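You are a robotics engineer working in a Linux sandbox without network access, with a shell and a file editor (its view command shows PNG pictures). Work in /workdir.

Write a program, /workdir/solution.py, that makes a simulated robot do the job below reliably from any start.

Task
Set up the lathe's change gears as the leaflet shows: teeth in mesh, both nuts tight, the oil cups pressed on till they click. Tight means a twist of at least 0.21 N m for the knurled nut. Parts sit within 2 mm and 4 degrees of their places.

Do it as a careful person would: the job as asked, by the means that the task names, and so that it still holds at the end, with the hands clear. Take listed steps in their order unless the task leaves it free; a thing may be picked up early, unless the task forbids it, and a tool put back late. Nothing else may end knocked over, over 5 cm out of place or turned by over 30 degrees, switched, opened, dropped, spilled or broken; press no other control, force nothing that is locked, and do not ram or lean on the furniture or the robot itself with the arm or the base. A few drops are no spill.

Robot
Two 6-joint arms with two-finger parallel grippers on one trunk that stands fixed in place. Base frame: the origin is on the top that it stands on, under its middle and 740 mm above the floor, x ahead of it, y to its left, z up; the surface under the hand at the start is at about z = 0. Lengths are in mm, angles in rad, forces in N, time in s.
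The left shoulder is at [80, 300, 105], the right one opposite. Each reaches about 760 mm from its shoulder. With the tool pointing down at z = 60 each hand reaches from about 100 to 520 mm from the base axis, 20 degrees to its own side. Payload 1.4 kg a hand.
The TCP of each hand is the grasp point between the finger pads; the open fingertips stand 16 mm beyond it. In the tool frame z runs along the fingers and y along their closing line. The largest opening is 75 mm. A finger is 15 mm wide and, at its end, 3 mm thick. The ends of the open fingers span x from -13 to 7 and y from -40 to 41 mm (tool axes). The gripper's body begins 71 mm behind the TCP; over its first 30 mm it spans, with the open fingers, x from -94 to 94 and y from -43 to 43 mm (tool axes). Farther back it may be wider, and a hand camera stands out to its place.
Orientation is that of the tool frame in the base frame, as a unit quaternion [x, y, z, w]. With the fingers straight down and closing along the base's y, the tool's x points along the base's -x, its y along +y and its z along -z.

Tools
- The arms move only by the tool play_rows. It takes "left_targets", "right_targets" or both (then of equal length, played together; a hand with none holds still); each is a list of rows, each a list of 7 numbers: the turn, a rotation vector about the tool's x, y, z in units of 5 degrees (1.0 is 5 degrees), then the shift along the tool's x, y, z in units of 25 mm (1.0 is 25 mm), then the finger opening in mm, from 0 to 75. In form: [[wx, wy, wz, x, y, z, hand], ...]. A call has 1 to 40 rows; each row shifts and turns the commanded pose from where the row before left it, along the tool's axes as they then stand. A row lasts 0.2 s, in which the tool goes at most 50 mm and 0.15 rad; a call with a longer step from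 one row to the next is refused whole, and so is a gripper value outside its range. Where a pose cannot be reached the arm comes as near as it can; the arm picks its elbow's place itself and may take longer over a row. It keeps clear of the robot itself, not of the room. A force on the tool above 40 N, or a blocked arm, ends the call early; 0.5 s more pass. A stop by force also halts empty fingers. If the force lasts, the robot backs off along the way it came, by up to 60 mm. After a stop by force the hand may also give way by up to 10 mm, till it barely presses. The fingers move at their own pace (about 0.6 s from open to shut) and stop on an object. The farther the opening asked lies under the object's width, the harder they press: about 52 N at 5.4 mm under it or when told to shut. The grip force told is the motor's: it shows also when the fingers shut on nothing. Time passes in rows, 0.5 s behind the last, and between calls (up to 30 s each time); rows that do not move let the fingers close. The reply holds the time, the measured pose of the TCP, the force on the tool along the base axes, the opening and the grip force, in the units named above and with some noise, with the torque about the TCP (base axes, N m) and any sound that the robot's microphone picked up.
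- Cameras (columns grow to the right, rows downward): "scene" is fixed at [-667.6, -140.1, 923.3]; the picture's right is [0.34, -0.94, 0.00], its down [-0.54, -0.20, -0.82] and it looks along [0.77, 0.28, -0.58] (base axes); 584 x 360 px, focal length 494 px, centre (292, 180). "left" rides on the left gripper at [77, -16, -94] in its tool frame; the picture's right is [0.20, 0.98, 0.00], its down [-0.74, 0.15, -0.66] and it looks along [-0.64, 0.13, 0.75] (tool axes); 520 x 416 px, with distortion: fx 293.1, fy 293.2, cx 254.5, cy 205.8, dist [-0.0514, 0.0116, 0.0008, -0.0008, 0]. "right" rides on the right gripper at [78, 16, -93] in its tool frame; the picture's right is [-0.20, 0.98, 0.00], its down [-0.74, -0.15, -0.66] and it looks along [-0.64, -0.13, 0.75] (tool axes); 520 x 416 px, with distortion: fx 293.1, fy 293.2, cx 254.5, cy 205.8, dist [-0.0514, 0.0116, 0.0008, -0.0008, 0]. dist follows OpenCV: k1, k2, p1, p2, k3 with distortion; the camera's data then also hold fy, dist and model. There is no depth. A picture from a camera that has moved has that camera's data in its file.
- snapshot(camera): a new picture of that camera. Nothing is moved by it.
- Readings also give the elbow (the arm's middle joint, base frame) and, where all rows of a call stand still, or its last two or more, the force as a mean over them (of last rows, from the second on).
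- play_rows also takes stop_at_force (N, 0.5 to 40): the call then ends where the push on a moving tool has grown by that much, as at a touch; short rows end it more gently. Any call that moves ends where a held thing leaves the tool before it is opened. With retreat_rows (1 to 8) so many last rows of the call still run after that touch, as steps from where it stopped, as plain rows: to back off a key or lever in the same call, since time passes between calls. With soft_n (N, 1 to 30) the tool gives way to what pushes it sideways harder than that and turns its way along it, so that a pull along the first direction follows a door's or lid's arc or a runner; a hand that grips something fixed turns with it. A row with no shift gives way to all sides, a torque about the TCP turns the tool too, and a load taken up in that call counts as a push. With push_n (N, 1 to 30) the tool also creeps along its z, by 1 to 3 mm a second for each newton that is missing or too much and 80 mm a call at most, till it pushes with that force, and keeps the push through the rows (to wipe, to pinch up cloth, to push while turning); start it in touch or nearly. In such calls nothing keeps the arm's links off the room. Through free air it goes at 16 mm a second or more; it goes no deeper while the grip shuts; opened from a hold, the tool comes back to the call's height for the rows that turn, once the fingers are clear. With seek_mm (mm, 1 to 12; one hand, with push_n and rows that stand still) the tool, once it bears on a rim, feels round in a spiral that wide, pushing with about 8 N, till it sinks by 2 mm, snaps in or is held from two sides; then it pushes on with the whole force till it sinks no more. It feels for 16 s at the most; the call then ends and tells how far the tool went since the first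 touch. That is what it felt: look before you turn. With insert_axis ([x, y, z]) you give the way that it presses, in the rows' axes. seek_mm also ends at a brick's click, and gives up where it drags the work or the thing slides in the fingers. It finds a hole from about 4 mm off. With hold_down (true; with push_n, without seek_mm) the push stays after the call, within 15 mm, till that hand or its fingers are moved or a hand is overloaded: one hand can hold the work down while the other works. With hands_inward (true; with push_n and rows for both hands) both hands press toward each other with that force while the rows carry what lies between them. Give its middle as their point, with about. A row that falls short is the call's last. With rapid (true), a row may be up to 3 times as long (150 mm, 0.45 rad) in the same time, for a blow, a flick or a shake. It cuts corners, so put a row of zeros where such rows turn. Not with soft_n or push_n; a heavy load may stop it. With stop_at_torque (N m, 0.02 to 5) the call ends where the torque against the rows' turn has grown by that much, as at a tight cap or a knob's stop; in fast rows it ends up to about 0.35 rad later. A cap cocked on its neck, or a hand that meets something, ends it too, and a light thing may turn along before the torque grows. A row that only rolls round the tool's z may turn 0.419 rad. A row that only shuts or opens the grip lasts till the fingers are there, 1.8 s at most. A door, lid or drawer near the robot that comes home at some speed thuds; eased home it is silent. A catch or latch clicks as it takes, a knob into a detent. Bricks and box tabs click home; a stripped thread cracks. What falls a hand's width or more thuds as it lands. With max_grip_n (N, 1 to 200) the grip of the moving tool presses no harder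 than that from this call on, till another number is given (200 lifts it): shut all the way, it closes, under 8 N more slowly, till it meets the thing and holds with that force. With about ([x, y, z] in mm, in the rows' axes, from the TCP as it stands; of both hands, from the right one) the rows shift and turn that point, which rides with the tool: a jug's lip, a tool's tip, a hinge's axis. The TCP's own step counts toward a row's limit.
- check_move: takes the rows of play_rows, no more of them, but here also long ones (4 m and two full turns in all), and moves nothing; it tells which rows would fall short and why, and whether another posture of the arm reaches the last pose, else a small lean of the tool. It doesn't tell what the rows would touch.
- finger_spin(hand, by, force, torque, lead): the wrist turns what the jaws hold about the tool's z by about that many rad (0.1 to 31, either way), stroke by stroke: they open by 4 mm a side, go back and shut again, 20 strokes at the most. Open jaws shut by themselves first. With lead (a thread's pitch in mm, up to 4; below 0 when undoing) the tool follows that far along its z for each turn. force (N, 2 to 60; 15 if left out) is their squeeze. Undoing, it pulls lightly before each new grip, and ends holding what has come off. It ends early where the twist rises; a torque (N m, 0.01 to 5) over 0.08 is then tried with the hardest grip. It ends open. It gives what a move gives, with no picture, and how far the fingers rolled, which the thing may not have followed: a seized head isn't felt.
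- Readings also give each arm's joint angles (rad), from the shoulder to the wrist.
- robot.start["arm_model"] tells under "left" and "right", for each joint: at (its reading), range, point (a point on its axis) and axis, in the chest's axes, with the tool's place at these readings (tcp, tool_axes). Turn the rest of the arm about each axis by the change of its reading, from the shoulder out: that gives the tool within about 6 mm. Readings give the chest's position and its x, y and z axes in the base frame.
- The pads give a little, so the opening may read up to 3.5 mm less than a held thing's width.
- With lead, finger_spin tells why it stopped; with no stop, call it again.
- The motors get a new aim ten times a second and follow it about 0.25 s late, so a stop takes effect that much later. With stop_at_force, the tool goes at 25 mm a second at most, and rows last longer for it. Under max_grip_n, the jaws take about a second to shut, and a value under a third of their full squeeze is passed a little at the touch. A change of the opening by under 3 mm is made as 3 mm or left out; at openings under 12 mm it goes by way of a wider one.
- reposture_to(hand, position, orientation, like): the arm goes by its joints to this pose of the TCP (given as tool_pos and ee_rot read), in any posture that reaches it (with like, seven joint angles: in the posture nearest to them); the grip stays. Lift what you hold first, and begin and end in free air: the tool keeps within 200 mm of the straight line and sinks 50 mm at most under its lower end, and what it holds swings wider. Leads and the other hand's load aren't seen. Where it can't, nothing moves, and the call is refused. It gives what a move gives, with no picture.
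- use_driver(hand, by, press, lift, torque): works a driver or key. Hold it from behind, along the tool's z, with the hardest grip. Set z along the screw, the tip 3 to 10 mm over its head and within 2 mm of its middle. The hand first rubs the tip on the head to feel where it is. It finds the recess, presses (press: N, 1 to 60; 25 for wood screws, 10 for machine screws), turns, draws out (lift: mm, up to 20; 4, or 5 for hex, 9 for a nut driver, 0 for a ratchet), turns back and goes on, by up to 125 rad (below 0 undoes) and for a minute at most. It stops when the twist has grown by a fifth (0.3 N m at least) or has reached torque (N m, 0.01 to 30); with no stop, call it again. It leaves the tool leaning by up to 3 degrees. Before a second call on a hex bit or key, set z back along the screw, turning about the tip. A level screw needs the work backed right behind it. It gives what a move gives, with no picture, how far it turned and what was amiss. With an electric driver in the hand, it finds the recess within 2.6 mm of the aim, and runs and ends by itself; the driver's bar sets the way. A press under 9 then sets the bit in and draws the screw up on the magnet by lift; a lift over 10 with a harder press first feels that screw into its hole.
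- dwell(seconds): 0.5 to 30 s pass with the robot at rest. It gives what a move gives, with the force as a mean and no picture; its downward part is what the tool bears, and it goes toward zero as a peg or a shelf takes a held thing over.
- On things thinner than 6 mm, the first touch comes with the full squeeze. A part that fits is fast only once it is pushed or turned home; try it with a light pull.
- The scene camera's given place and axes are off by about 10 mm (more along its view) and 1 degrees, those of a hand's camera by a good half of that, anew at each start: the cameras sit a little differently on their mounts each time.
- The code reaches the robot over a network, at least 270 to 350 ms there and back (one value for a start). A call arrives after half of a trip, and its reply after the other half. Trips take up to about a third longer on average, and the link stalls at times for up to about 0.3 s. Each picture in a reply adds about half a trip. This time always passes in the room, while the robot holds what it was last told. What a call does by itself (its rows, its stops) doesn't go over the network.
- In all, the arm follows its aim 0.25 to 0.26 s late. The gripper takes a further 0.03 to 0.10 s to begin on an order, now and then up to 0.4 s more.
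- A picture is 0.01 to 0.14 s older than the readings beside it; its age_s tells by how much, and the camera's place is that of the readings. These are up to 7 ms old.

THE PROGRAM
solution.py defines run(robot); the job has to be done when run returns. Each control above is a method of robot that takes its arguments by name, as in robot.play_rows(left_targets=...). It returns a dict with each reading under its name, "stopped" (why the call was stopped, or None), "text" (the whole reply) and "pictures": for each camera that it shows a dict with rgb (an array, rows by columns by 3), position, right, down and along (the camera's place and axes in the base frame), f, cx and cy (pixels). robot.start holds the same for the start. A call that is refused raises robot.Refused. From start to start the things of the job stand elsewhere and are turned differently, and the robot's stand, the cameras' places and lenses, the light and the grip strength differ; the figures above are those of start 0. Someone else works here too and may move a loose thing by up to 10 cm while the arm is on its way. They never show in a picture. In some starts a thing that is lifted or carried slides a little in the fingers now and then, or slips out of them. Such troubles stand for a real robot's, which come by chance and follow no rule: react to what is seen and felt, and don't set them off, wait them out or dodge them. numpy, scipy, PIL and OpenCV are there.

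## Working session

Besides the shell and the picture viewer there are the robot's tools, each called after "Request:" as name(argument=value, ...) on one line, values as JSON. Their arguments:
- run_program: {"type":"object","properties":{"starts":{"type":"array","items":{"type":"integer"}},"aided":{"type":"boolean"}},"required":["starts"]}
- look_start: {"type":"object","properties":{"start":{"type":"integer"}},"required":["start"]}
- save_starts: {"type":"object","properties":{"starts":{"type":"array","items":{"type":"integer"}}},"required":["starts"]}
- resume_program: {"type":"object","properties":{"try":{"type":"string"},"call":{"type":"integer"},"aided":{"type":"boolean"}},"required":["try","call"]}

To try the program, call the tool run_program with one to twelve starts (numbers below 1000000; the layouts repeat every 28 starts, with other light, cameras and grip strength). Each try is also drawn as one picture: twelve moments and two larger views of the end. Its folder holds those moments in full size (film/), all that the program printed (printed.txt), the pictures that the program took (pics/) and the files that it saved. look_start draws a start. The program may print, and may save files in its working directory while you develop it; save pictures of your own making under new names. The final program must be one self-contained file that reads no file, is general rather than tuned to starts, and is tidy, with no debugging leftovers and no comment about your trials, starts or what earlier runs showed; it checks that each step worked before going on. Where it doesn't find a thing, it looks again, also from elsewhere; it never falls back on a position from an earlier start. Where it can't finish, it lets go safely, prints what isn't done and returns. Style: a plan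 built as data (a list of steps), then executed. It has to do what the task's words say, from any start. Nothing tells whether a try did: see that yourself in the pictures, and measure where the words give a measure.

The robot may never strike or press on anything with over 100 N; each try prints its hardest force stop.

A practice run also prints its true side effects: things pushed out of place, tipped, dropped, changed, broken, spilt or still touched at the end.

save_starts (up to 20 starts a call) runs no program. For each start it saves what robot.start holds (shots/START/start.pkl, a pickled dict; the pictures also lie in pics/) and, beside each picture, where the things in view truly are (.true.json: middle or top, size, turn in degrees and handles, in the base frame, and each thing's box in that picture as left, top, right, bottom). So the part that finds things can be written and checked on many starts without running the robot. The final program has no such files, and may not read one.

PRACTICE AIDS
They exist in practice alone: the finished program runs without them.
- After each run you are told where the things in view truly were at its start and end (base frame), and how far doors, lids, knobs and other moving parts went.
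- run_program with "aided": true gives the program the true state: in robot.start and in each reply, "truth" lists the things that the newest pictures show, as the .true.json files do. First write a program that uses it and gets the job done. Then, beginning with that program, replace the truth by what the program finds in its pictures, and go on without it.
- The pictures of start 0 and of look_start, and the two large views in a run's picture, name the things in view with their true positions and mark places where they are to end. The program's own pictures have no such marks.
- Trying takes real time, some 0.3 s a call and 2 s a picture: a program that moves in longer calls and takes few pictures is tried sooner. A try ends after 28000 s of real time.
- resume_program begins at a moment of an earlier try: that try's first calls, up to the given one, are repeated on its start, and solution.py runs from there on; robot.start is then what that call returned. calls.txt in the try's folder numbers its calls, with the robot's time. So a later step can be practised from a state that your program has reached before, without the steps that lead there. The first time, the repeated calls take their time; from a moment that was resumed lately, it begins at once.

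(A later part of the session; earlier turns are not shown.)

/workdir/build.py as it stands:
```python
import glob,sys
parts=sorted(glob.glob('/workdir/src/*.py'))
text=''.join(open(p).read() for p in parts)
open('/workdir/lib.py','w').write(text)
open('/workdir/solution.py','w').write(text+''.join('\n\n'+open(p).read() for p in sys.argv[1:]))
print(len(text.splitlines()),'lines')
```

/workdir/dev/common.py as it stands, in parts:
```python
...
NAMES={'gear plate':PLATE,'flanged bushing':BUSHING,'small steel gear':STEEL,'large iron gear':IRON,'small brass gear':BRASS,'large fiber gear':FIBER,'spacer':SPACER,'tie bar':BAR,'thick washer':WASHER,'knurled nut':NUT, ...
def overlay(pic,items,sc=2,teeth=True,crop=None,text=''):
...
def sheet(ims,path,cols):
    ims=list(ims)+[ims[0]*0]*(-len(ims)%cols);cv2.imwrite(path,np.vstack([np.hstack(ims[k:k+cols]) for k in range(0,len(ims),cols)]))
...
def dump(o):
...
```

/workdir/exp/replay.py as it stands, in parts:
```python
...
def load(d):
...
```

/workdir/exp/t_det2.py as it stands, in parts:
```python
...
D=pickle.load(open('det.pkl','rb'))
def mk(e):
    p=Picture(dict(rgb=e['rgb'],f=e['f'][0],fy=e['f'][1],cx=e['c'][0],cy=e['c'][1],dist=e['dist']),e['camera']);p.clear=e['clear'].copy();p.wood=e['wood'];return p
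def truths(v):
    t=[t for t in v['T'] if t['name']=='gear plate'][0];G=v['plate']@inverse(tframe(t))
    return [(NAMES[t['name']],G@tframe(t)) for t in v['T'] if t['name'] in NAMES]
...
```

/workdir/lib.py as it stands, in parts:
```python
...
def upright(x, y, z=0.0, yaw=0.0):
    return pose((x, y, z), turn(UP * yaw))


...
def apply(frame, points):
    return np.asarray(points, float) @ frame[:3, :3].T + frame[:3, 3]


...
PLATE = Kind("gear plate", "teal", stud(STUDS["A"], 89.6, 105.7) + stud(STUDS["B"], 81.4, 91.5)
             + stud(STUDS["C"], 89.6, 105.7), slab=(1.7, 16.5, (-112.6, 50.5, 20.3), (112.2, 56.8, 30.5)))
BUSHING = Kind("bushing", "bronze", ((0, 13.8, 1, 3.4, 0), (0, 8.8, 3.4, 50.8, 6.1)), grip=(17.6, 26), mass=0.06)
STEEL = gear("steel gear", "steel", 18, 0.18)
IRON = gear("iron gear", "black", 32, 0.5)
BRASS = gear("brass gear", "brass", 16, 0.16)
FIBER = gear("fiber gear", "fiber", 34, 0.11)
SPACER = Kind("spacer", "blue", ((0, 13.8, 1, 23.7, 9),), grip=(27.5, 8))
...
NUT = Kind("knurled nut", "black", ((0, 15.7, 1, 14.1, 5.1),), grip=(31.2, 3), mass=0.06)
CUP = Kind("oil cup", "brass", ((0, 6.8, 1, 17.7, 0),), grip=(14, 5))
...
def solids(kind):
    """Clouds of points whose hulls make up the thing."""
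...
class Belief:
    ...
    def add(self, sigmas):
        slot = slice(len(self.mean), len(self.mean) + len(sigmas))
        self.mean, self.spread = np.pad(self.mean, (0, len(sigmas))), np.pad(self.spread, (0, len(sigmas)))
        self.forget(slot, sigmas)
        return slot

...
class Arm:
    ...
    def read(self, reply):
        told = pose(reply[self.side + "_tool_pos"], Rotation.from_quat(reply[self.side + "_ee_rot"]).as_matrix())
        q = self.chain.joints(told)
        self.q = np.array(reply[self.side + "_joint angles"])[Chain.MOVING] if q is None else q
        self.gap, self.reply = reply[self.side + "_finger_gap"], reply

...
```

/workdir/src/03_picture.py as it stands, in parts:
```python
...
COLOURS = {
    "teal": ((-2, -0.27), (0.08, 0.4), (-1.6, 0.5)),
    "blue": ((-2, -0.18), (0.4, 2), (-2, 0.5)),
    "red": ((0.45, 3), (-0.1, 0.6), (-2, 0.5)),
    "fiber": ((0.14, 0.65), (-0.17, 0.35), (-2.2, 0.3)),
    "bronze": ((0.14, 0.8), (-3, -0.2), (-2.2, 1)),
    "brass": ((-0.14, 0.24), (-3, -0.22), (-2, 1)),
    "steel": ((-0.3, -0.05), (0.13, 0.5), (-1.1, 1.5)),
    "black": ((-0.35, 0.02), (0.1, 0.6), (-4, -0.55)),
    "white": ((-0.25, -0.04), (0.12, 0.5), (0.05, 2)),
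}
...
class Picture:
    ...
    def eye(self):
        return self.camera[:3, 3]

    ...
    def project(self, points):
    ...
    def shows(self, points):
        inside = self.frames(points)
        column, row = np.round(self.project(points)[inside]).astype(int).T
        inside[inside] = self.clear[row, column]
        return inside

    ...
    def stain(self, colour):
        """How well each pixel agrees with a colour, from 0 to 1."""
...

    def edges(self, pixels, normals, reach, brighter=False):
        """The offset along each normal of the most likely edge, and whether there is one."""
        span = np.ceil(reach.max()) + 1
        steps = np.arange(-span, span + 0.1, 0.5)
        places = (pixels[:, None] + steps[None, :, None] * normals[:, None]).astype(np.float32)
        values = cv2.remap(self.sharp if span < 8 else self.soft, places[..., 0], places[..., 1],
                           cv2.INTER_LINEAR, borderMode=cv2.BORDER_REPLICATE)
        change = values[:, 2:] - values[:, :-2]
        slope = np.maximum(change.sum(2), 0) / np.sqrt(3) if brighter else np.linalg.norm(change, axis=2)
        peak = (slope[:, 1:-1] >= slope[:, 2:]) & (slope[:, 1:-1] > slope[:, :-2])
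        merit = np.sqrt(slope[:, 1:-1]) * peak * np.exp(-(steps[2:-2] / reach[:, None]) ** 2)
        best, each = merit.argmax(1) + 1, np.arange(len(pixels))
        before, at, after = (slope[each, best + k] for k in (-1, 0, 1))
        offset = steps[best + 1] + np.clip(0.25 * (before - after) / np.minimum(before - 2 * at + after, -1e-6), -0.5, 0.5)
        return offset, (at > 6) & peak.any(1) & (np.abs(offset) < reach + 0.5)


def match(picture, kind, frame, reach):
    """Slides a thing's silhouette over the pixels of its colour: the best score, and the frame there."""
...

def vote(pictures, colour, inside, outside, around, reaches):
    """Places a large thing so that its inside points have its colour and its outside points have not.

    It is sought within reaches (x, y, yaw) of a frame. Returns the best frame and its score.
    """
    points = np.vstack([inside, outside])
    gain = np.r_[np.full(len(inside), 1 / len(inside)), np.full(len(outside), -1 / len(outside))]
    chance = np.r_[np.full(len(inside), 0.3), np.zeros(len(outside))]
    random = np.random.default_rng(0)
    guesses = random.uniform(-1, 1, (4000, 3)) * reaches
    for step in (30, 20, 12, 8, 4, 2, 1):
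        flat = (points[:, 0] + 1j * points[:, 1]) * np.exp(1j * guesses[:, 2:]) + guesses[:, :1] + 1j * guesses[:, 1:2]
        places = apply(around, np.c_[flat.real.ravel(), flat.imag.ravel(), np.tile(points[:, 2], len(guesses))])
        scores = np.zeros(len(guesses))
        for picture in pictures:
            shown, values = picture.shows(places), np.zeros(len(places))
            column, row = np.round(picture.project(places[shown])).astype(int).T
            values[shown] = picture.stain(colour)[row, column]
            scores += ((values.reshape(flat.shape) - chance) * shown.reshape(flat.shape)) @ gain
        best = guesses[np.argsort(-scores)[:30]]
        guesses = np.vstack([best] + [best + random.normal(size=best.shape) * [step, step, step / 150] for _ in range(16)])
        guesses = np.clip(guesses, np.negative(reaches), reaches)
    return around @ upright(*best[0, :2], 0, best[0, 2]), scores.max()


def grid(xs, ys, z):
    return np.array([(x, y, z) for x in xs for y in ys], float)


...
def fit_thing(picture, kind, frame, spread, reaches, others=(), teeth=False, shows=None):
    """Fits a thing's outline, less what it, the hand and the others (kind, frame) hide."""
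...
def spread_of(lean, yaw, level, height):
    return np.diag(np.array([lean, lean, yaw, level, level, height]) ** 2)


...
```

```bash
cd /workdir && python - <<'EOF'
import re
s=open('src/03_picture.py').read()
s=s.replace('''    "teal": ((-2, -0.27), (0.08, 0.4), (-1.6, 0.5)),
    "blue": ((-2, -0.18), (0.4, 2), (-2, 0.5)),
    "red": ((0.45, 3), (-0.1, 0.6), (-2, 0.5)),
    "fiber": ((0.14, 0.65), (-0.17, 0.35), (-2.2, 0.3)),
    "bronze": ((0.14, 0.8), (-3, -0.2), (-2.2, 1)),
    "brass": ((-0.14, 0.24), (-3, -0.22), (-2, 1)),
    "steel": ((-0.3, -0.05), (0.13, 0.5), (-1.1, 1.5)),
    "black": ((-0.35, 0.02), (0.1, 0.6), (-4, -0.55)),
''','''    "teal": ((-2, -0.27), (0.08, 0.4), (-1.6, 0.5)),
    "blue": ((-2, -0.19), (0.29, 2), (-2.2, 0.5)),
    "red": ((0.4, 3), (0.03, 0.6), (-2, 0.5)),
    "fiber": ((0.11, 0.42), (-0.2, 0.13), (-2.2, 0.3)),
    "bronze": ((0.17, 0.8), (-3, -0.25), (-2.2, 1)),
    "brass": ((-0.08, 0.26), (-3, -0.25), (-2, 1)),
    "steel": ((-0.24, -0.04), (0.11, 0.38), (-0.95, 1.5)),
    "black": ((-0.24, -0.02), (0.1, 0.44), (-4, -0.6)),
''')
s=s.replace('''def vote(pictures,''','''def blots(picture, kind, level, reach):
    """The places on a level, within reach of the camera, that have a blot of this kind's colour and size."""
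    steps = np.arange(-reach, reach + 1, 3.0)
    places = grid(steps, steps, level + kind.height / 2) + picture.eye * [1, 1, 0]
    plan = picture.sample(kind.colour, places).reshape(len(steps), -1)
    contrast = cv2.GaussianBlur(plan, (0, 0), kind.radius / 7) - cv2.GaussianBlur(plan, (0, 0), kind.radius / 2)
    peaks = (contrast > 0.18) & (contrast == cv2.dilate(contrast, np.ones((int(kind.radius / 3) * 2 + 3,) * 2)))
    return [upright(x, y, level) for x, y, _ in places[peaks.ravel()][np.argsort(-contrast[peaks])[:12]]]


def vote(pictures,''')
s=s.replace('''    def edges(self, pixels''','''    def sample(self, colour, points):
        """How well the picture agrees with a colour at points; 0 where it does not show them."""
        shown, values = self.shows(points), np.zeros(len(points), np.float32)
        column, row = np.round(self.project(points[shown])).astype(int).T
        values[shown] = self.stain(colour)[row, column]
        return values

    def edges(self, pixels''')
s=s.replace('''            shown, values = picture.shows(places), np.zeros(len(places))
            column, row = np.round(picture.project(places[shown])).astype(int).T
            values[shown] = picture.stain(colour)[row, column]
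            scores += ((values.reshape(flat.shape) - chance) * shown.reshape(flat.shape)) @ gain
''','''            values, shown = (each.reshape(flat.shape) for each in (picture.sample(colour, places), picture.shows(places)))
            scores += ((values - chance) * shown) @ gain
''')
s=s.replace('''    return np.array([(x, y, z) for x in xs for y in ys], float)''','''    return np.stack(np.meshgrid(xs, ys, [z], indexing="ij"), axis=-1).reshape(-1, 3).astype(float)''')
open('src/03_picture.py','w').write(s)
EOF
python build.py dev/common.py dev/t2.py; cat > exp/t_det3.py <<'EOF'
from t_det2 import *
import time
PARTS=(FIBER,IRON,STEEL,BRASS,BUSHING,NUT,SPACER,CUP)
R=[];t0=time.time();np_=0
for n,v in D.items():
    TT=truths(v)
    for i,e in enumerate(v['pics'][:-1]):
        p=mk(e);np_+=1
        got=set()
        for k in PARTS:
            for fr in blots(p,k,0,450):
                sc,f2=match(p,k,fr,k.radius*.5+6)
                if sc<.25: continue
                fit=fit_thing(p,k,f2,spread_of(.01,.001,4,1),(3,2,2))
                ds=[(np.linalg.norm(t[:2,3]-f2[:2,3])-(0 if kk is not PLATE else 80),j) for j,(kk,t) in enumerate(TT)]
                same=[(d,j) for d,j in ds if TT[j][0] is k];ok=bool(same) and min(same)[0]<14
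                if ok: got.add(min(same)[1])
                d,j=min(ds)
                R.append(dict(n=n,i=i,k=k.name,sc=sc,q=fit.quality,c=fit.count,ok=ok,near=TT[j][0].name if d<45 else '-',dist=np.linalg.norm(f2[:3,3]-p.eye),fr=f2,err=min(same)[0] if same else 99))
        for j,(k,fr) in enumerate(TT):
            if k in PARTS and j not in got and np.abs(fr[:2,3]-p.eye[:2]).max()<440 and p.shows(apply(fr,np.vstack(solids(k)))).mean()>.9:
                R.append(dict(n=n,i=i,k=k.name,sc=0,q=0,c=0,ok=True,near='',dist=np.linalg.norm(fr[:3,3]-p.eye),fr=fr,err=0))
print((time.time()-t0)/np_)
pickle.dump(R,open('R.pkl','wb'))
np.set_printoptions(precision=2)
for k in PARTS:
    A=np.array([(r['sc'],r['q'],r['dist'],r['err']) for r in R if r['k']==k.name and r['ok']]);F=[r for r in R if r['k']==k.name and not r['ok']]
    print(k.name,len(A),'missed',(A[:,0]==0).sum(),'sc',np.percentile(A[:,0],[5,25,50]),'q',np.percentile(A[:,1],[5,25,50]),'err',np.percentile(A[:,3],[50,90]),'false',len(F))
    print('    ',[(r['n'],r['i'],round(r['sc'],2),round(float(r['q']),2),r['near'][:6],int(r['dist'])) for r in sorted(F,key=lambda r:-r['sc']-r['q'])[:8]])
EOF
cd exp && time python t_det3.py
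```

```text
1197 lines
0.3601354091398178
fiber gear 63 missed 0 sc [0.58 0.8  0.84] q [0.16 0.7  0.77] err [2.14 6.16] false 2
     [(22, 1, 0.51, 0.23, 'fiber ', 436), (9, 11, 0.27, 0.06, '-', 574)]
iron gear 55 missed 0 sc [0.46 0.71 0.78] q [0.16 0.42 0.68] err [2.97 8.33] false 23
     [(22, 9, 0.63, 0.12, '-', 619), (22, 4, 0.64, 0.1, '-', 641), (22, 6, 0.6, 0.1, '-', 660), (71, 4, 0.45, 0.21, '-', 294), (166, 12, 0.26, 0.38, '-', 603), (4, 7, 0.39, 0.23, 'iron g', 349), (4, 6, 0.58, 0.0, '-', 676), (40, 9, 0.26, 0.3, 'iron g', 316)]
steel gear 60 missed 0 sc [0.43 0.67 0.71] q [0.29 0.56 0.85] err [3.54 7.52] false 968
     [(101, 8, 0.42, 0.71, '-', 690), (101, 6, 0.35, 0.71, 'washer', 422), (71, 2, 0.33, 0.71, '-', 563), (101, 5, 0.64, 0.38, '-', 551), (9, 1, 0.46, 0.52, '-', 510), (101, 2, 0.4, 0.56, '-', 542), (39, 1, 0.48, 0.48, '-', 485), (4, 12, 0.45, 0.5, 'gear p', 278)]
brass gear 50 missed 0 sc [0.58 0.79 0.82] q [0.51 0.73 0.79] err [2.07 4.94] false 13
     [(16, 2, 0.49, 0.46, '-', 689), (4, 13, 0.39, 0.42, 'brass ', 397), (71, 2, 0.26, 0.4, 'oil cu', 357), (104, 11, 0.25, 0.34, 'oil cu', 370), (40, 14, 0.29, 0.3, 'oil cu', 482), (40, 7, 0.27, 0.29, 'bushin', 242), (4, 7, 0.26, 0.3, 'bushin', 266), (22, 3, 0.27, 0.27, 'oil cu', 429)]
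bushing 283 missed 0 sc [0.57 0.65 0.7 ] q [0.57 0.64 0.69] err [2.63 7.29] false 19
     [(4, 6, 0.46, 0.41, 'bushin', 508), (22, 3, 0.42, 0.39, '-', 420), (71, 1, 0.34, 0.45, 'brass ', 296), (133, 8, 0.3, 0.47, 'brass ', 448), (40, 1, 0.3, 0.44, 'brass ', 376), (104, 13, 0.32, 0.4, '-', 404), (40, 4, 0.36, 0.29, 'brass ', 428), (166, 3, 0.31, 0.32, 'brass ', 414)]
knurled nut 96 missed 1 sc [0.42 0.57 0.65] q [0.35 0.71 0.76] err [1.94 5.81] false 308
     [(9, 2, 0.47, 0.6, 'iron g', 383), (133, 5, 0.32, 0.74, 'steel ', 488), (69, 6, 0.57, 0.49, 'iron g', 455), (4, 0, 0.38, 0.66, '-', 552), (16, 11, 0.27, 0.74, 'spacer', 387), (101, 1, 0.32, 0.68, 'steel ', 426), (166, 3, 0.4, 0.6, '-', 536), (16, 8, 0.58, 0.41, 'iron g', 472)]
spacer 137 missed 0 sc [0.47 0.69 0.75] q [0.68 0.85 0.92] err [2.94 6.8 ] false 2
     [(69, 7, 0.33, 0.39, '-', 667), (71, 4, 0.28, 0.24, '-', 299)]
oil cup 215 missed 1 sc [0.55 0.8  0.85] q [0.63 0.78 0.84] err [1.59 3.23] false 350
     [(22, 13, 0.83, 0.94, '-', 315), (71, 6, 0.92, 0.82, '-', 318), (71, 1, 0.92, 0.82, '-', 350), (39, 13, 0.87, 0.86, '-', 326), (133, 1, 0.91, 0.82, '-', 301), (22, 12, 0.86, 0.86, '-', 341), (22, 4, 0.82, 0.88, '-', 364), (71, 1, 0.85, 0.84, '-', 350)]
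real	0m56.616s
user	0m55.782s
sys	0m0.494s
```

```bash
cd /workdir/exp && cat > t_det4.py <<'EOF'
from t_det2 import *
R=pickle.load(open('R.pkl','rb'));KN={k.name:k for k in NAMES.values()}
ims=[]
for nm,cnt in (('steel gear',12),('knurled nut',12),('iron gear',8)):
    F=[r for r in R if r['k']==nm and not r['ok'] and r['dist']<520 and r['near']!='iron gear']
    for r in sorted(F,key=lambda r:-r['sc']-r['q']/2)[:cnt]:
        p=mk(D[r['n']]['pics'][r['i']]);ims.append(overlay(p,[(KN[nm],r['fr'])],2,crop=(r['fr'][:3,3],75),text=f"{r['n']}.{r['i']} {r['sc']:.2f} {r['q']:.2f}"))
sheet(ims,'../view/a.png',8)
EOF
python t_det4.py
```

```text
(no output)
```

View /workdir/view/a.png

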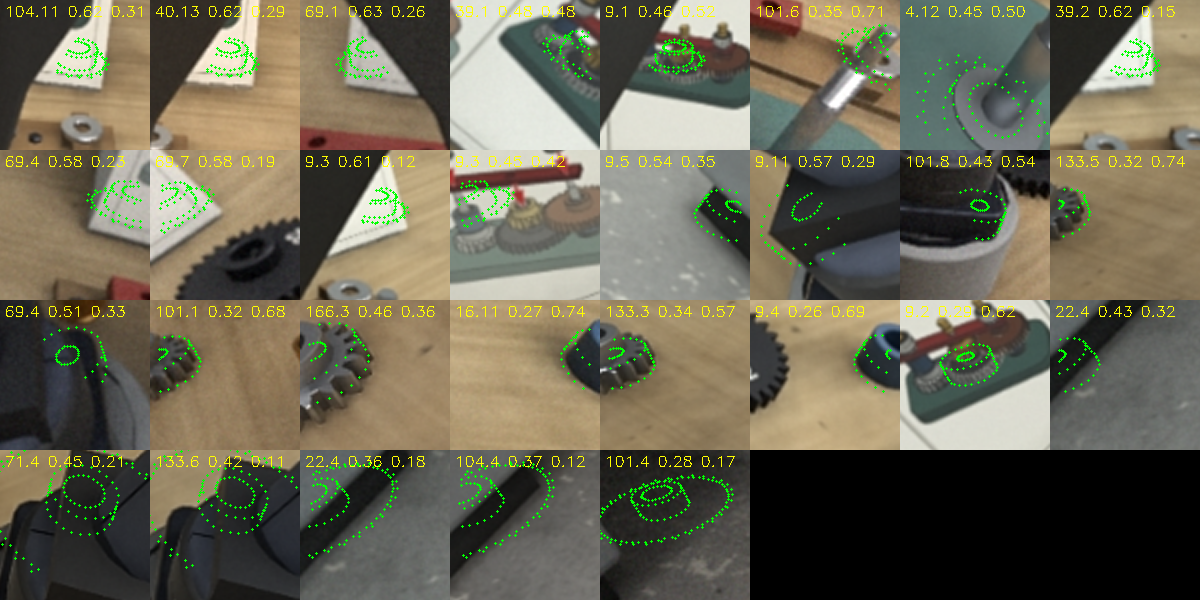

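```bash
cd /workdir && python - <<'EOF'
import cv2,numpy as np,glob
ims=[]
for n in (1,5,9,12,20,25):
    f=sorted(glob.glob(f'shots/{n}/pics/*scene.png') or glob.glob(f'shots/{n}/*scene.png'))[0]
    im=cv2.imread(f)[20:300,60:560];cv2.putText(im,str(n),(4,16),0,.6,(0,255,255),2);ims.append(im)
cv2.imwrite('view/a.png',np.vstack([np.hstack(ims[:3]),np.hstack(ims[3:])]))
EOF
```

```text
(no output)
```

View /workdir/view/a.png

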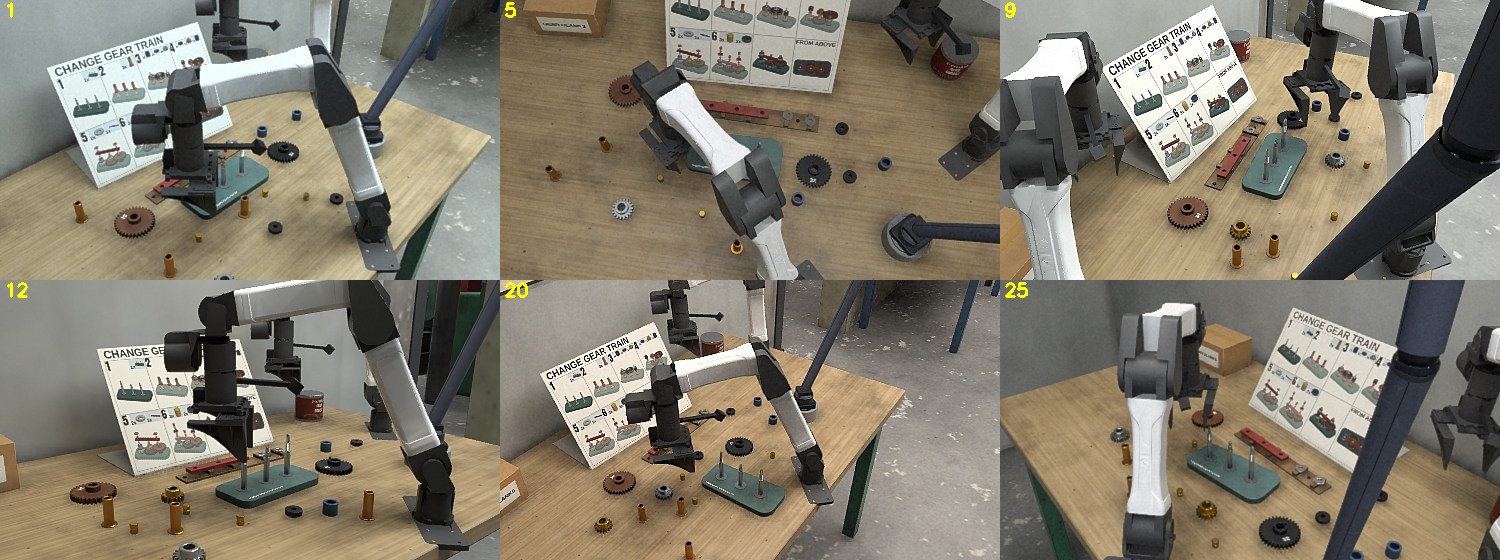

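```bash
cd /workdir && cat dev/probe.py dev/tw.py; echo; sed -n 1,60p dev/t3.py
```

```text
IM=[]
def az(arm,p): d=p[:2]-arm.chain.base[:2];return np.arctan2(d[1],d[0])
def travel(arm,tool,clear=165):
    t0=arm.tool;st=[]
    def up(t):
        for tilt in np.arange(0,.8,.05):
            u=pose((t[0,3],t[1,3],max(clear,t[2,3])),t[:3,:3]@turn([0,-tilt,0]))
            if arm.chain.margin(arm.joints_for(u))>.05: return u
        return t
    a,b=up(t0),up(tool)
    def vert(t,u):
        o=[]
        for z in np.linspace(t[2,3],u[2,3],int((u[2,3]-t[2,3])/20)+2)[1:-1]:
            for tilt in np.arange(0,.8,.05):
                q=arm.joints_for(pose((t[0,3],t[1,3],z),t[:3,:3]@turn([0,-tilt,0])))
                if arm.chain.margin(q)>.05: o.append(q);break
        return o
    arm.go(vert(t0,a)+[arm.reach(a),arm.reach(b)]+vert(tool,b)[::-1]+[arm.reach(tool)])
def setup(robot,side='left'):
    b=Bench(Spy(robot));arm=b.arms[side=='right']
    arm.mount,q=find_mount(Picture(robot.start['pictures'][side],arm.told_mount),arm.gap)
    for t in pickle.load(open('/workdir/allt.pkl','rb'))[LAYOUT].values():
        if t['name'] in NAMES:
            th=Thing(b.belief,NAMES[t['name']],upright(*t['centre'][:2],15 if t['name'] in('tie bar','thick washer') else 0,np.radians(t['yaw'])))
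            if th.kind is PLATE: b.plate=th;b.belief.forget(th.slot,[.003,.003,.01,.5,.5,.3])
            else: b.loose.append(th)
    p=b.plate.frame[:3,3];h=az(arm,p)
    for dh,t,back,z in((0,.25,60,165),(.7,.3,20,150),(-.7,.3,20,150),(0,.05,10,135)):
        d=np.array([np.cos(h+dh),np.sin(h+dh),0]);travel(arm,pose(p-d*back+UP*z,hand_axes(h+dh,t)),150)
        pic=arm.picture();print('plate',b.measure(arm,pic,b.plate),round(b.last.quality,2))
    return b,arm
def show(arm,tag):
    print(f'{tag:10s} n={arm.robot.n} t={arm.reply["time"]} gap {arm.gap} F {arm.force} lag',(arm.chain.forward(arm.command)[:3,3]-arm.chain.forward(arm.q)[:3,3]),arm.reply['stopped'])
def said(arm): print('   TEXT:',' | '.join(l for l in arm.reply['text'].splitlines() if not l.startswith(('left_','right_','chest','time','left joints','right joints','truth')))[:500])
def pick(b,arm,th,tilt=.22,heading=None):
    h=az(arm,th.frame[:3,3]) if heading is None else heading;k=th.kind
    arm.opening=min(75,k.grip[0]+24)
    hov=lambda:shifted(grasp_pose(k,th.frame,h,tilt),UP*(k.height-k.grip[1]+25))
    travel(arm,hov())
    for i in range(2):
        th.put(th.frame);pic=arm.picture();ok=b.measure(arm,pic,th);print('see',k.name,ok,round(b.last.quality,2),th.frame[:3,3]-th.anchor[:3,3])
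        if np.linalg.norm(th.frame[:3,3]-th.anchor[:3,3])<8: break
        arm.go(arm.line(hov()))
    g=grasp_pose(k,th.frame,h,tilt);arm.go(arm.line(shifted(g,UP*4)),pace=15);print('settle',round(arm.settle(g,1.2),2))
    arm.grip(0);show(arm,'gripped')
    arm.held=th;b.loose.remove(th);ih=inverse(arm.tool)@th.frame
    ih[1,3]-=apply(ih,UP*(k.grip[1]+5))[1];arm.in_hand=ih
    arm.go(arm.line(shifted(arm.tool,UP*30)),pace=15);show(arm,'lifted')
def seen_held(b,arm,pic):
    old=arm.in_hand;ok=b.measure_held(arm,pic);d=nudge_between(old,arm.in_hand);print('held',ok,round(b.last.quality,2),b.last.count,np.degrees(d[:3]),d[3:])
    IM.append(overlay(pic,[(arm.held.kind,arm.tool@arm.in_hand)]+b.shapes(but=arm.held),2,False,(apply(arm.tool,[0,0,25]),200),arm.held.kind.name));sheet(IM[-12:],'seen.png',4)
def tool_for(b,arm,stud,z,yaw):
    return b.plate.frame@upright(STUDS[stud],0,z,yaw)@inverse(arm.in_hand)
def where(b,arm,stud):
    f=inverse(b.plate.frame@upright(STUDS[stud],0))@arm.tool@arm.in_hand;return f'at {f[:3,3]} lean {lean_of(f):.1f} yaw {np.degrees(yaw_of(f)):.1f} F {arm.force} lag {arm.chain.forward(arm.command)[:3,3]-arm.chain.forward(arm.q)[:3,3]} {arm.reply["stopped"]}'
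def hover(b,arm,stud,heading=None,yaw=None):
    top=91.5 if stud=='B' and arm.held.kind is not BAR else 105.7
    if yaw is None:
        h=az(arm,apply(b.plate.frame,[STUDS[stud],0,0])) if heading is None else heading
        t=tool_for(b,arm,stud,0,0);yaw=wrap(h-np.arctan2(t[1,1],t[0,1])+np.pi/2)
    travel(arm,tool_for(b,arm,stud,max(top,100)+10,yaw),175 if arm.held.kind is BUSHING else 160)
    pic=arm.picture();seen_held(b,arm,pic);print('plate',b.measure(arm,pic,b.plate),round(b.last.quality,2),b.last.count)
    print('settle',round(arm.settle(tool_for(b,arm,stud,top+4,yaw),.8),2),where(b,arm,stud));return yaw
def release(b,arm,stud,z):
    k=arm.held.kind;arm.resume();arm.grip(k.grip[0]+14);b.fitted.append((k,upright(STUDS[stud],0,z)));arm.held=None
    t=arm.tool;arm.go(arm.line(shifted(t,UP*max(10,128-t[2,3]))),pace=15)
def truth(arm,*names):
    for t in arm.robot.snapshot(camera=arm.side).get('truth',[]):
        if t['name'] in names: print('   truth',t['name'],t['centre'],t['yaw'],t['tilt'],t['foot_top_z'])
def nearest(b,arm,kind): return min((t for t in b.loose if t.kind is kind),key=lambda t:np.linalg.norm(t.frame[:2,3]-arm.chain.base[:2]))
def relocate(b,arm,th):
    tr=[t for t in arm.robot.snapshot(camera=arm.side).get('truth',[])+arm.robot.snapshot(camera='scene').get('truth',[]) if NAMES.get(t['name']) is th.kind and t['centre'][2]<30]
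    if not tr: return False
    t=min(tr,key=lambda t:np.linalg.norm(th.frame[:2,3]-t['centre'][:2]));print('relocated',t['centre'],t['tilt'])
    th.put(upright(*t['centre'][:2],th.frame[2,3],np.radians(t['yaw'])));return True
def pick(b,arm,th,tilt=.22,heading=None):
    k=th.kind;arm.opening=min(75,k.grip[0]+24);tilt0=tilt
    for i in range(4):
        h=az(arm,th.frame[:3,3]) if heading is None else heading()
        while arm.chain.margin(arm.joints_for(shifted(grasp_pose(k,th.frame,h,tilt),UP*(k.height-k.grip[1]+25))))<.05 and tilt<1.15: tilt+=.03
        travel(arm,shifted(grasp_pose(k,th.frame,h,tilt),UP*(k.height-k.grip[1]+25)),135)
        th.put(th.frame);pic=arm.picture();ok=b.measure(arm,pic,th);print('see',k.name,ok,round(b.last.quality,2),th.frame[:3,3]-th.anchor[:3,3],'tilt',round(tilt,2))
        IM.append(overlay(pic,b.shapes(),2,False,(th.frame[:3,3],200),k.name));sheet(IM[-12:],'seen.png',4)
        if not ok: relocate(b,arm,th)
        elif np.linalg.norm(th.frame[:3,3]-th.anchor[:3,3])<8: break
    h=h if heading is None else heading()
    g=grasp_pose(k,th.frame,h,tilt);arm.go(arm.line(shifted(g,UP*4)),pace=15);print('settle',round(arm.settle(g,1.2),2))
    arm.grip(0);show(arm,'gripped')
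    if arm.gap<k.grip[0]-4:
        raise Failure('closed on nothing')
    arm.held=th;b.loose.remove(th);ih=inverse(arm.tool)@th.frame
    ih[1,3]-=apply(ih,UP*(k.grip[1]+5))[1];arm.in_hand=ih
    arm.go(arm.line(shifted(arm.tool,UP*25)),pace=15);show(arm,'lifted')
def height(b,arm): return (inverse(b.plate.frame)@arm.tool@arm.in_hand)[2,3]
def down(b,arm,stud,yaw,z,**o):
    ts=[tool_for(b,arm,stud,h,yaw) for h in np.linspace(height(b,arm),z,int(abs(height(b,arm)-z)/12)+2)[1:]]
    arm.go([arm.reach(t) for t in ts],pace=6,**o);print('down',z,where(b,arm,stud))
def seek(b,arm,stud,push=10,mm=3):
    arm.call('play_rows',**{arm.side+'_targets':[arm.row(np.zeros(6))]*3},push_n=push,seek_mm=mm,insert_axis=[float(x) for x in -arm.tool[2,:3]]);said(arm);arm.resume();print('seek',arm.reply['time'],where(b,arm,stud))
def alive(arm):
    if arm.gap<arm.held.kind.grip[0]-4: said(arm);raise Failure('lost '+str(arm.reply['stopped']))
def twist_down(b,arm,stud,yaw,z0,z1,amp=.12,rate=1.5,off=(0,0),half=2,n=None,circ=0):
    n=n or int((z0-z1)/rate);ts=[]
    for k in range(1,n+1):
        ph=(k/half+.5)%2;a=amp*2*(min(ph,2-ph)-.5)
        c=circ*np.array([np.cos(k*np.pi/4),np.sin(k*np.pi/4),0])*(k<n)
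        ts.append(shifted(tool_for(b,arm,stud,z0+(z1-z0)*k/n,yaw+a),c+[*off,0]))
    arm.play([arm.reach(t) for t in ts]);print('twist',z1,where(b,arm,stud))
def cone(b,arm,stud,yaw,z0,z1,amp,n=16,per=8):
    ts=[];pl=b.plate.frame@upright(STUDS[stud],0);h=height(b,arm)
    for k in range(1,n+1):
        a=amp*np.array([np.cos(k*2*np.pi/per),np.sin(k*2*np.pi/per),0])*(k<n)
        f=pl@pose((0,0,h+4),turn(a))@pose((0,0,-4));f=shifted(f,UP*(z0+(z1-z0)*k/n-h))@upright(0,0,0,yaw)
        ts.append(f@inverse(arm.in_hand))
    arm.play([arm.reach(t) for t in ts]);print('cone',amp,round(z1,1),where(b,arm,stud))
def push(b,arm,stud,n,rows=8):
    arm.call('play_rows',**{arm.side+'_targets':[arm.row(np.zeros(6))]*rows},push_n=n,insert_axis=[float(x) for x in -arm.tool[2,:3]]);arm.resume()
    print('push',n,arm.reply['time'],where(b,arm,stud))
def shot(arm,name,sc=2):
    pic=arm.picture();cv2.imwrite(name,cv2.resize(pic.rgb[::-1,::-1,::-1],None,fx=sc,fy=sc,interpolation=cv2.INTER_CUBIC));return pic
def aim(arm,p,h,tilt,dist):
    R=hand_axes(h,tilt);cam=arm.mount;t=pose((0,0,0),R);c=t@cam
    way=c[:3,:3]@unit(np.array([0,-.25,1]));return pose(p-way*dist-c[:3,3],R)
def zoom(pic,p,half=60,sc=4):
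    u=np.clip(np.round(pic.project(p)[0]).astype(int),half,np.array(pic.rgb.shape[1::-1])-half)
    return cv2.resize(pic.rgb[u[1]-half:u[1]+half,u[0]-half:u[0]+half][::-1,::-1,::-1],None,fx=sc,fy=sc,interpolation=cv2.INTER_CUBIC)
KJ=np.array([85,85,85,42,13,15.])
def give(arm,point,force):
    _,P,A=arm.chain.links(arm.q);return np.cross(A,point-P)@force/1000/KJ
def press(b,arm,stud,yaw,z,most=30,step=9,log=True,calls=22):
    f=0;arm.resume();stalls=0;hs=[]
    for i in range(calls):
        h=height(b,arm)
        if h<z+1.0 and (i>0 and d<.6): break
        st=min(step,max(h-z+3,3));q=arm.reach(tool_for(b,arm,stud,h-st,yaw))
        cmd=q+give(arm,(arm.tool@arm.in_hand)[:3,3],UP*(arm.held.kind.mass*9.8-f))+(np.sign(q-arm.q)*.5*arm.DEAD_BAND)*(np.abs(q-arm.q)>.004)
        if not arm.play(arm.steps([cmd],6)): print('STOP',arm.reply['stopped']);break
        d=h-height(b,arm);hs.append(f'{f:.0f}N>{height(b,arm):.1f}/{lean_of(arm.tool@arm.in_hand):.1f}')
        stalls=stalls+1 if f>=most and d<.5 else 0
        if stalls>=2: break
        f=float(np.clip(f+.45*(step-d),0,most))
    if log: print('press',' '.join(hs));print('   ',where(b,arm,stud))
    h=height(b,arm);arm.play(arm.steps([arm.q+give(arm,arm.tool[:3,3],-UP*2)],15));return h
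def tyaw(arm,name):
    for cam in (arm.side,'scene'):
        for t in arm.robot.snapshot(camera=cam).get('truth',[]):
            if t['name']==name: return np.radians(t['yaw'])
def short(arm,*names):
    return [(t['centre'],t['yaw'],t['tilt']) for t in arm.robot.snapshot(camera=arm.side).get('truth',[]) if t['name'] in names and t['centre'][2]>28]

LAYOUT=3;LOG=[]
def run(robot):
    b=Bench(Spy(robot));arm=b.arms[0];rng=np.random.default_rng(0);arm.grip(0)
    def log(g): LOG.append(dict(g=g,cmd=arm.command.copy(),q=arm.q.copy(),F=arm.force,T=np.array(arm.reply['left_torque']),t=arm.reply['time'],stop=arm.reply['stopped']))
    for g,(p,h,t) in enumerate((((350,320),0,.22),((350,320),-1.1,.4),((350,320),.9,.3),((450,340),0,.5))):
        T=lambda z:pose((*p,z),hand_axes(h,t))
        arm.play(arm.steps([arm.reach(T(90))]));arm.play(arm.steps([arm.reach(T(50)),arm.reach(T(12))],8));log(g)
        q0=arm.q.copy();tl,P,A=arm.chain.links(q0);tip=apply(tl,[0,0,15]);Jv=np.cross(A,tip-P)/1000
        for F in ((0,0,-4),(0,0,-8),(0,0,-12),(0,0,-16),(0,0,-20),(4,0,-20),(-4,0,-20),(0,4,-20),(0,-4,-20),(0,0,-24),(0,0,-16),(0,0,-8)):
            arm.play(arm.steps([q0+Jv@np.array(F)/[80,80,80,40,15,15]],6));log(g);print(g,F,arm.force,nudge_between(tl,arm.chain.forward(arm.q))*[57,57,57,1,1,1],arm.reply['stopped'] or '')
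        arm.play(arm.steps([arm.reach(T(50)),arm.reach(T(90))],10))
    pickle.dump(LOG,open('log.pkl','wb'))
```

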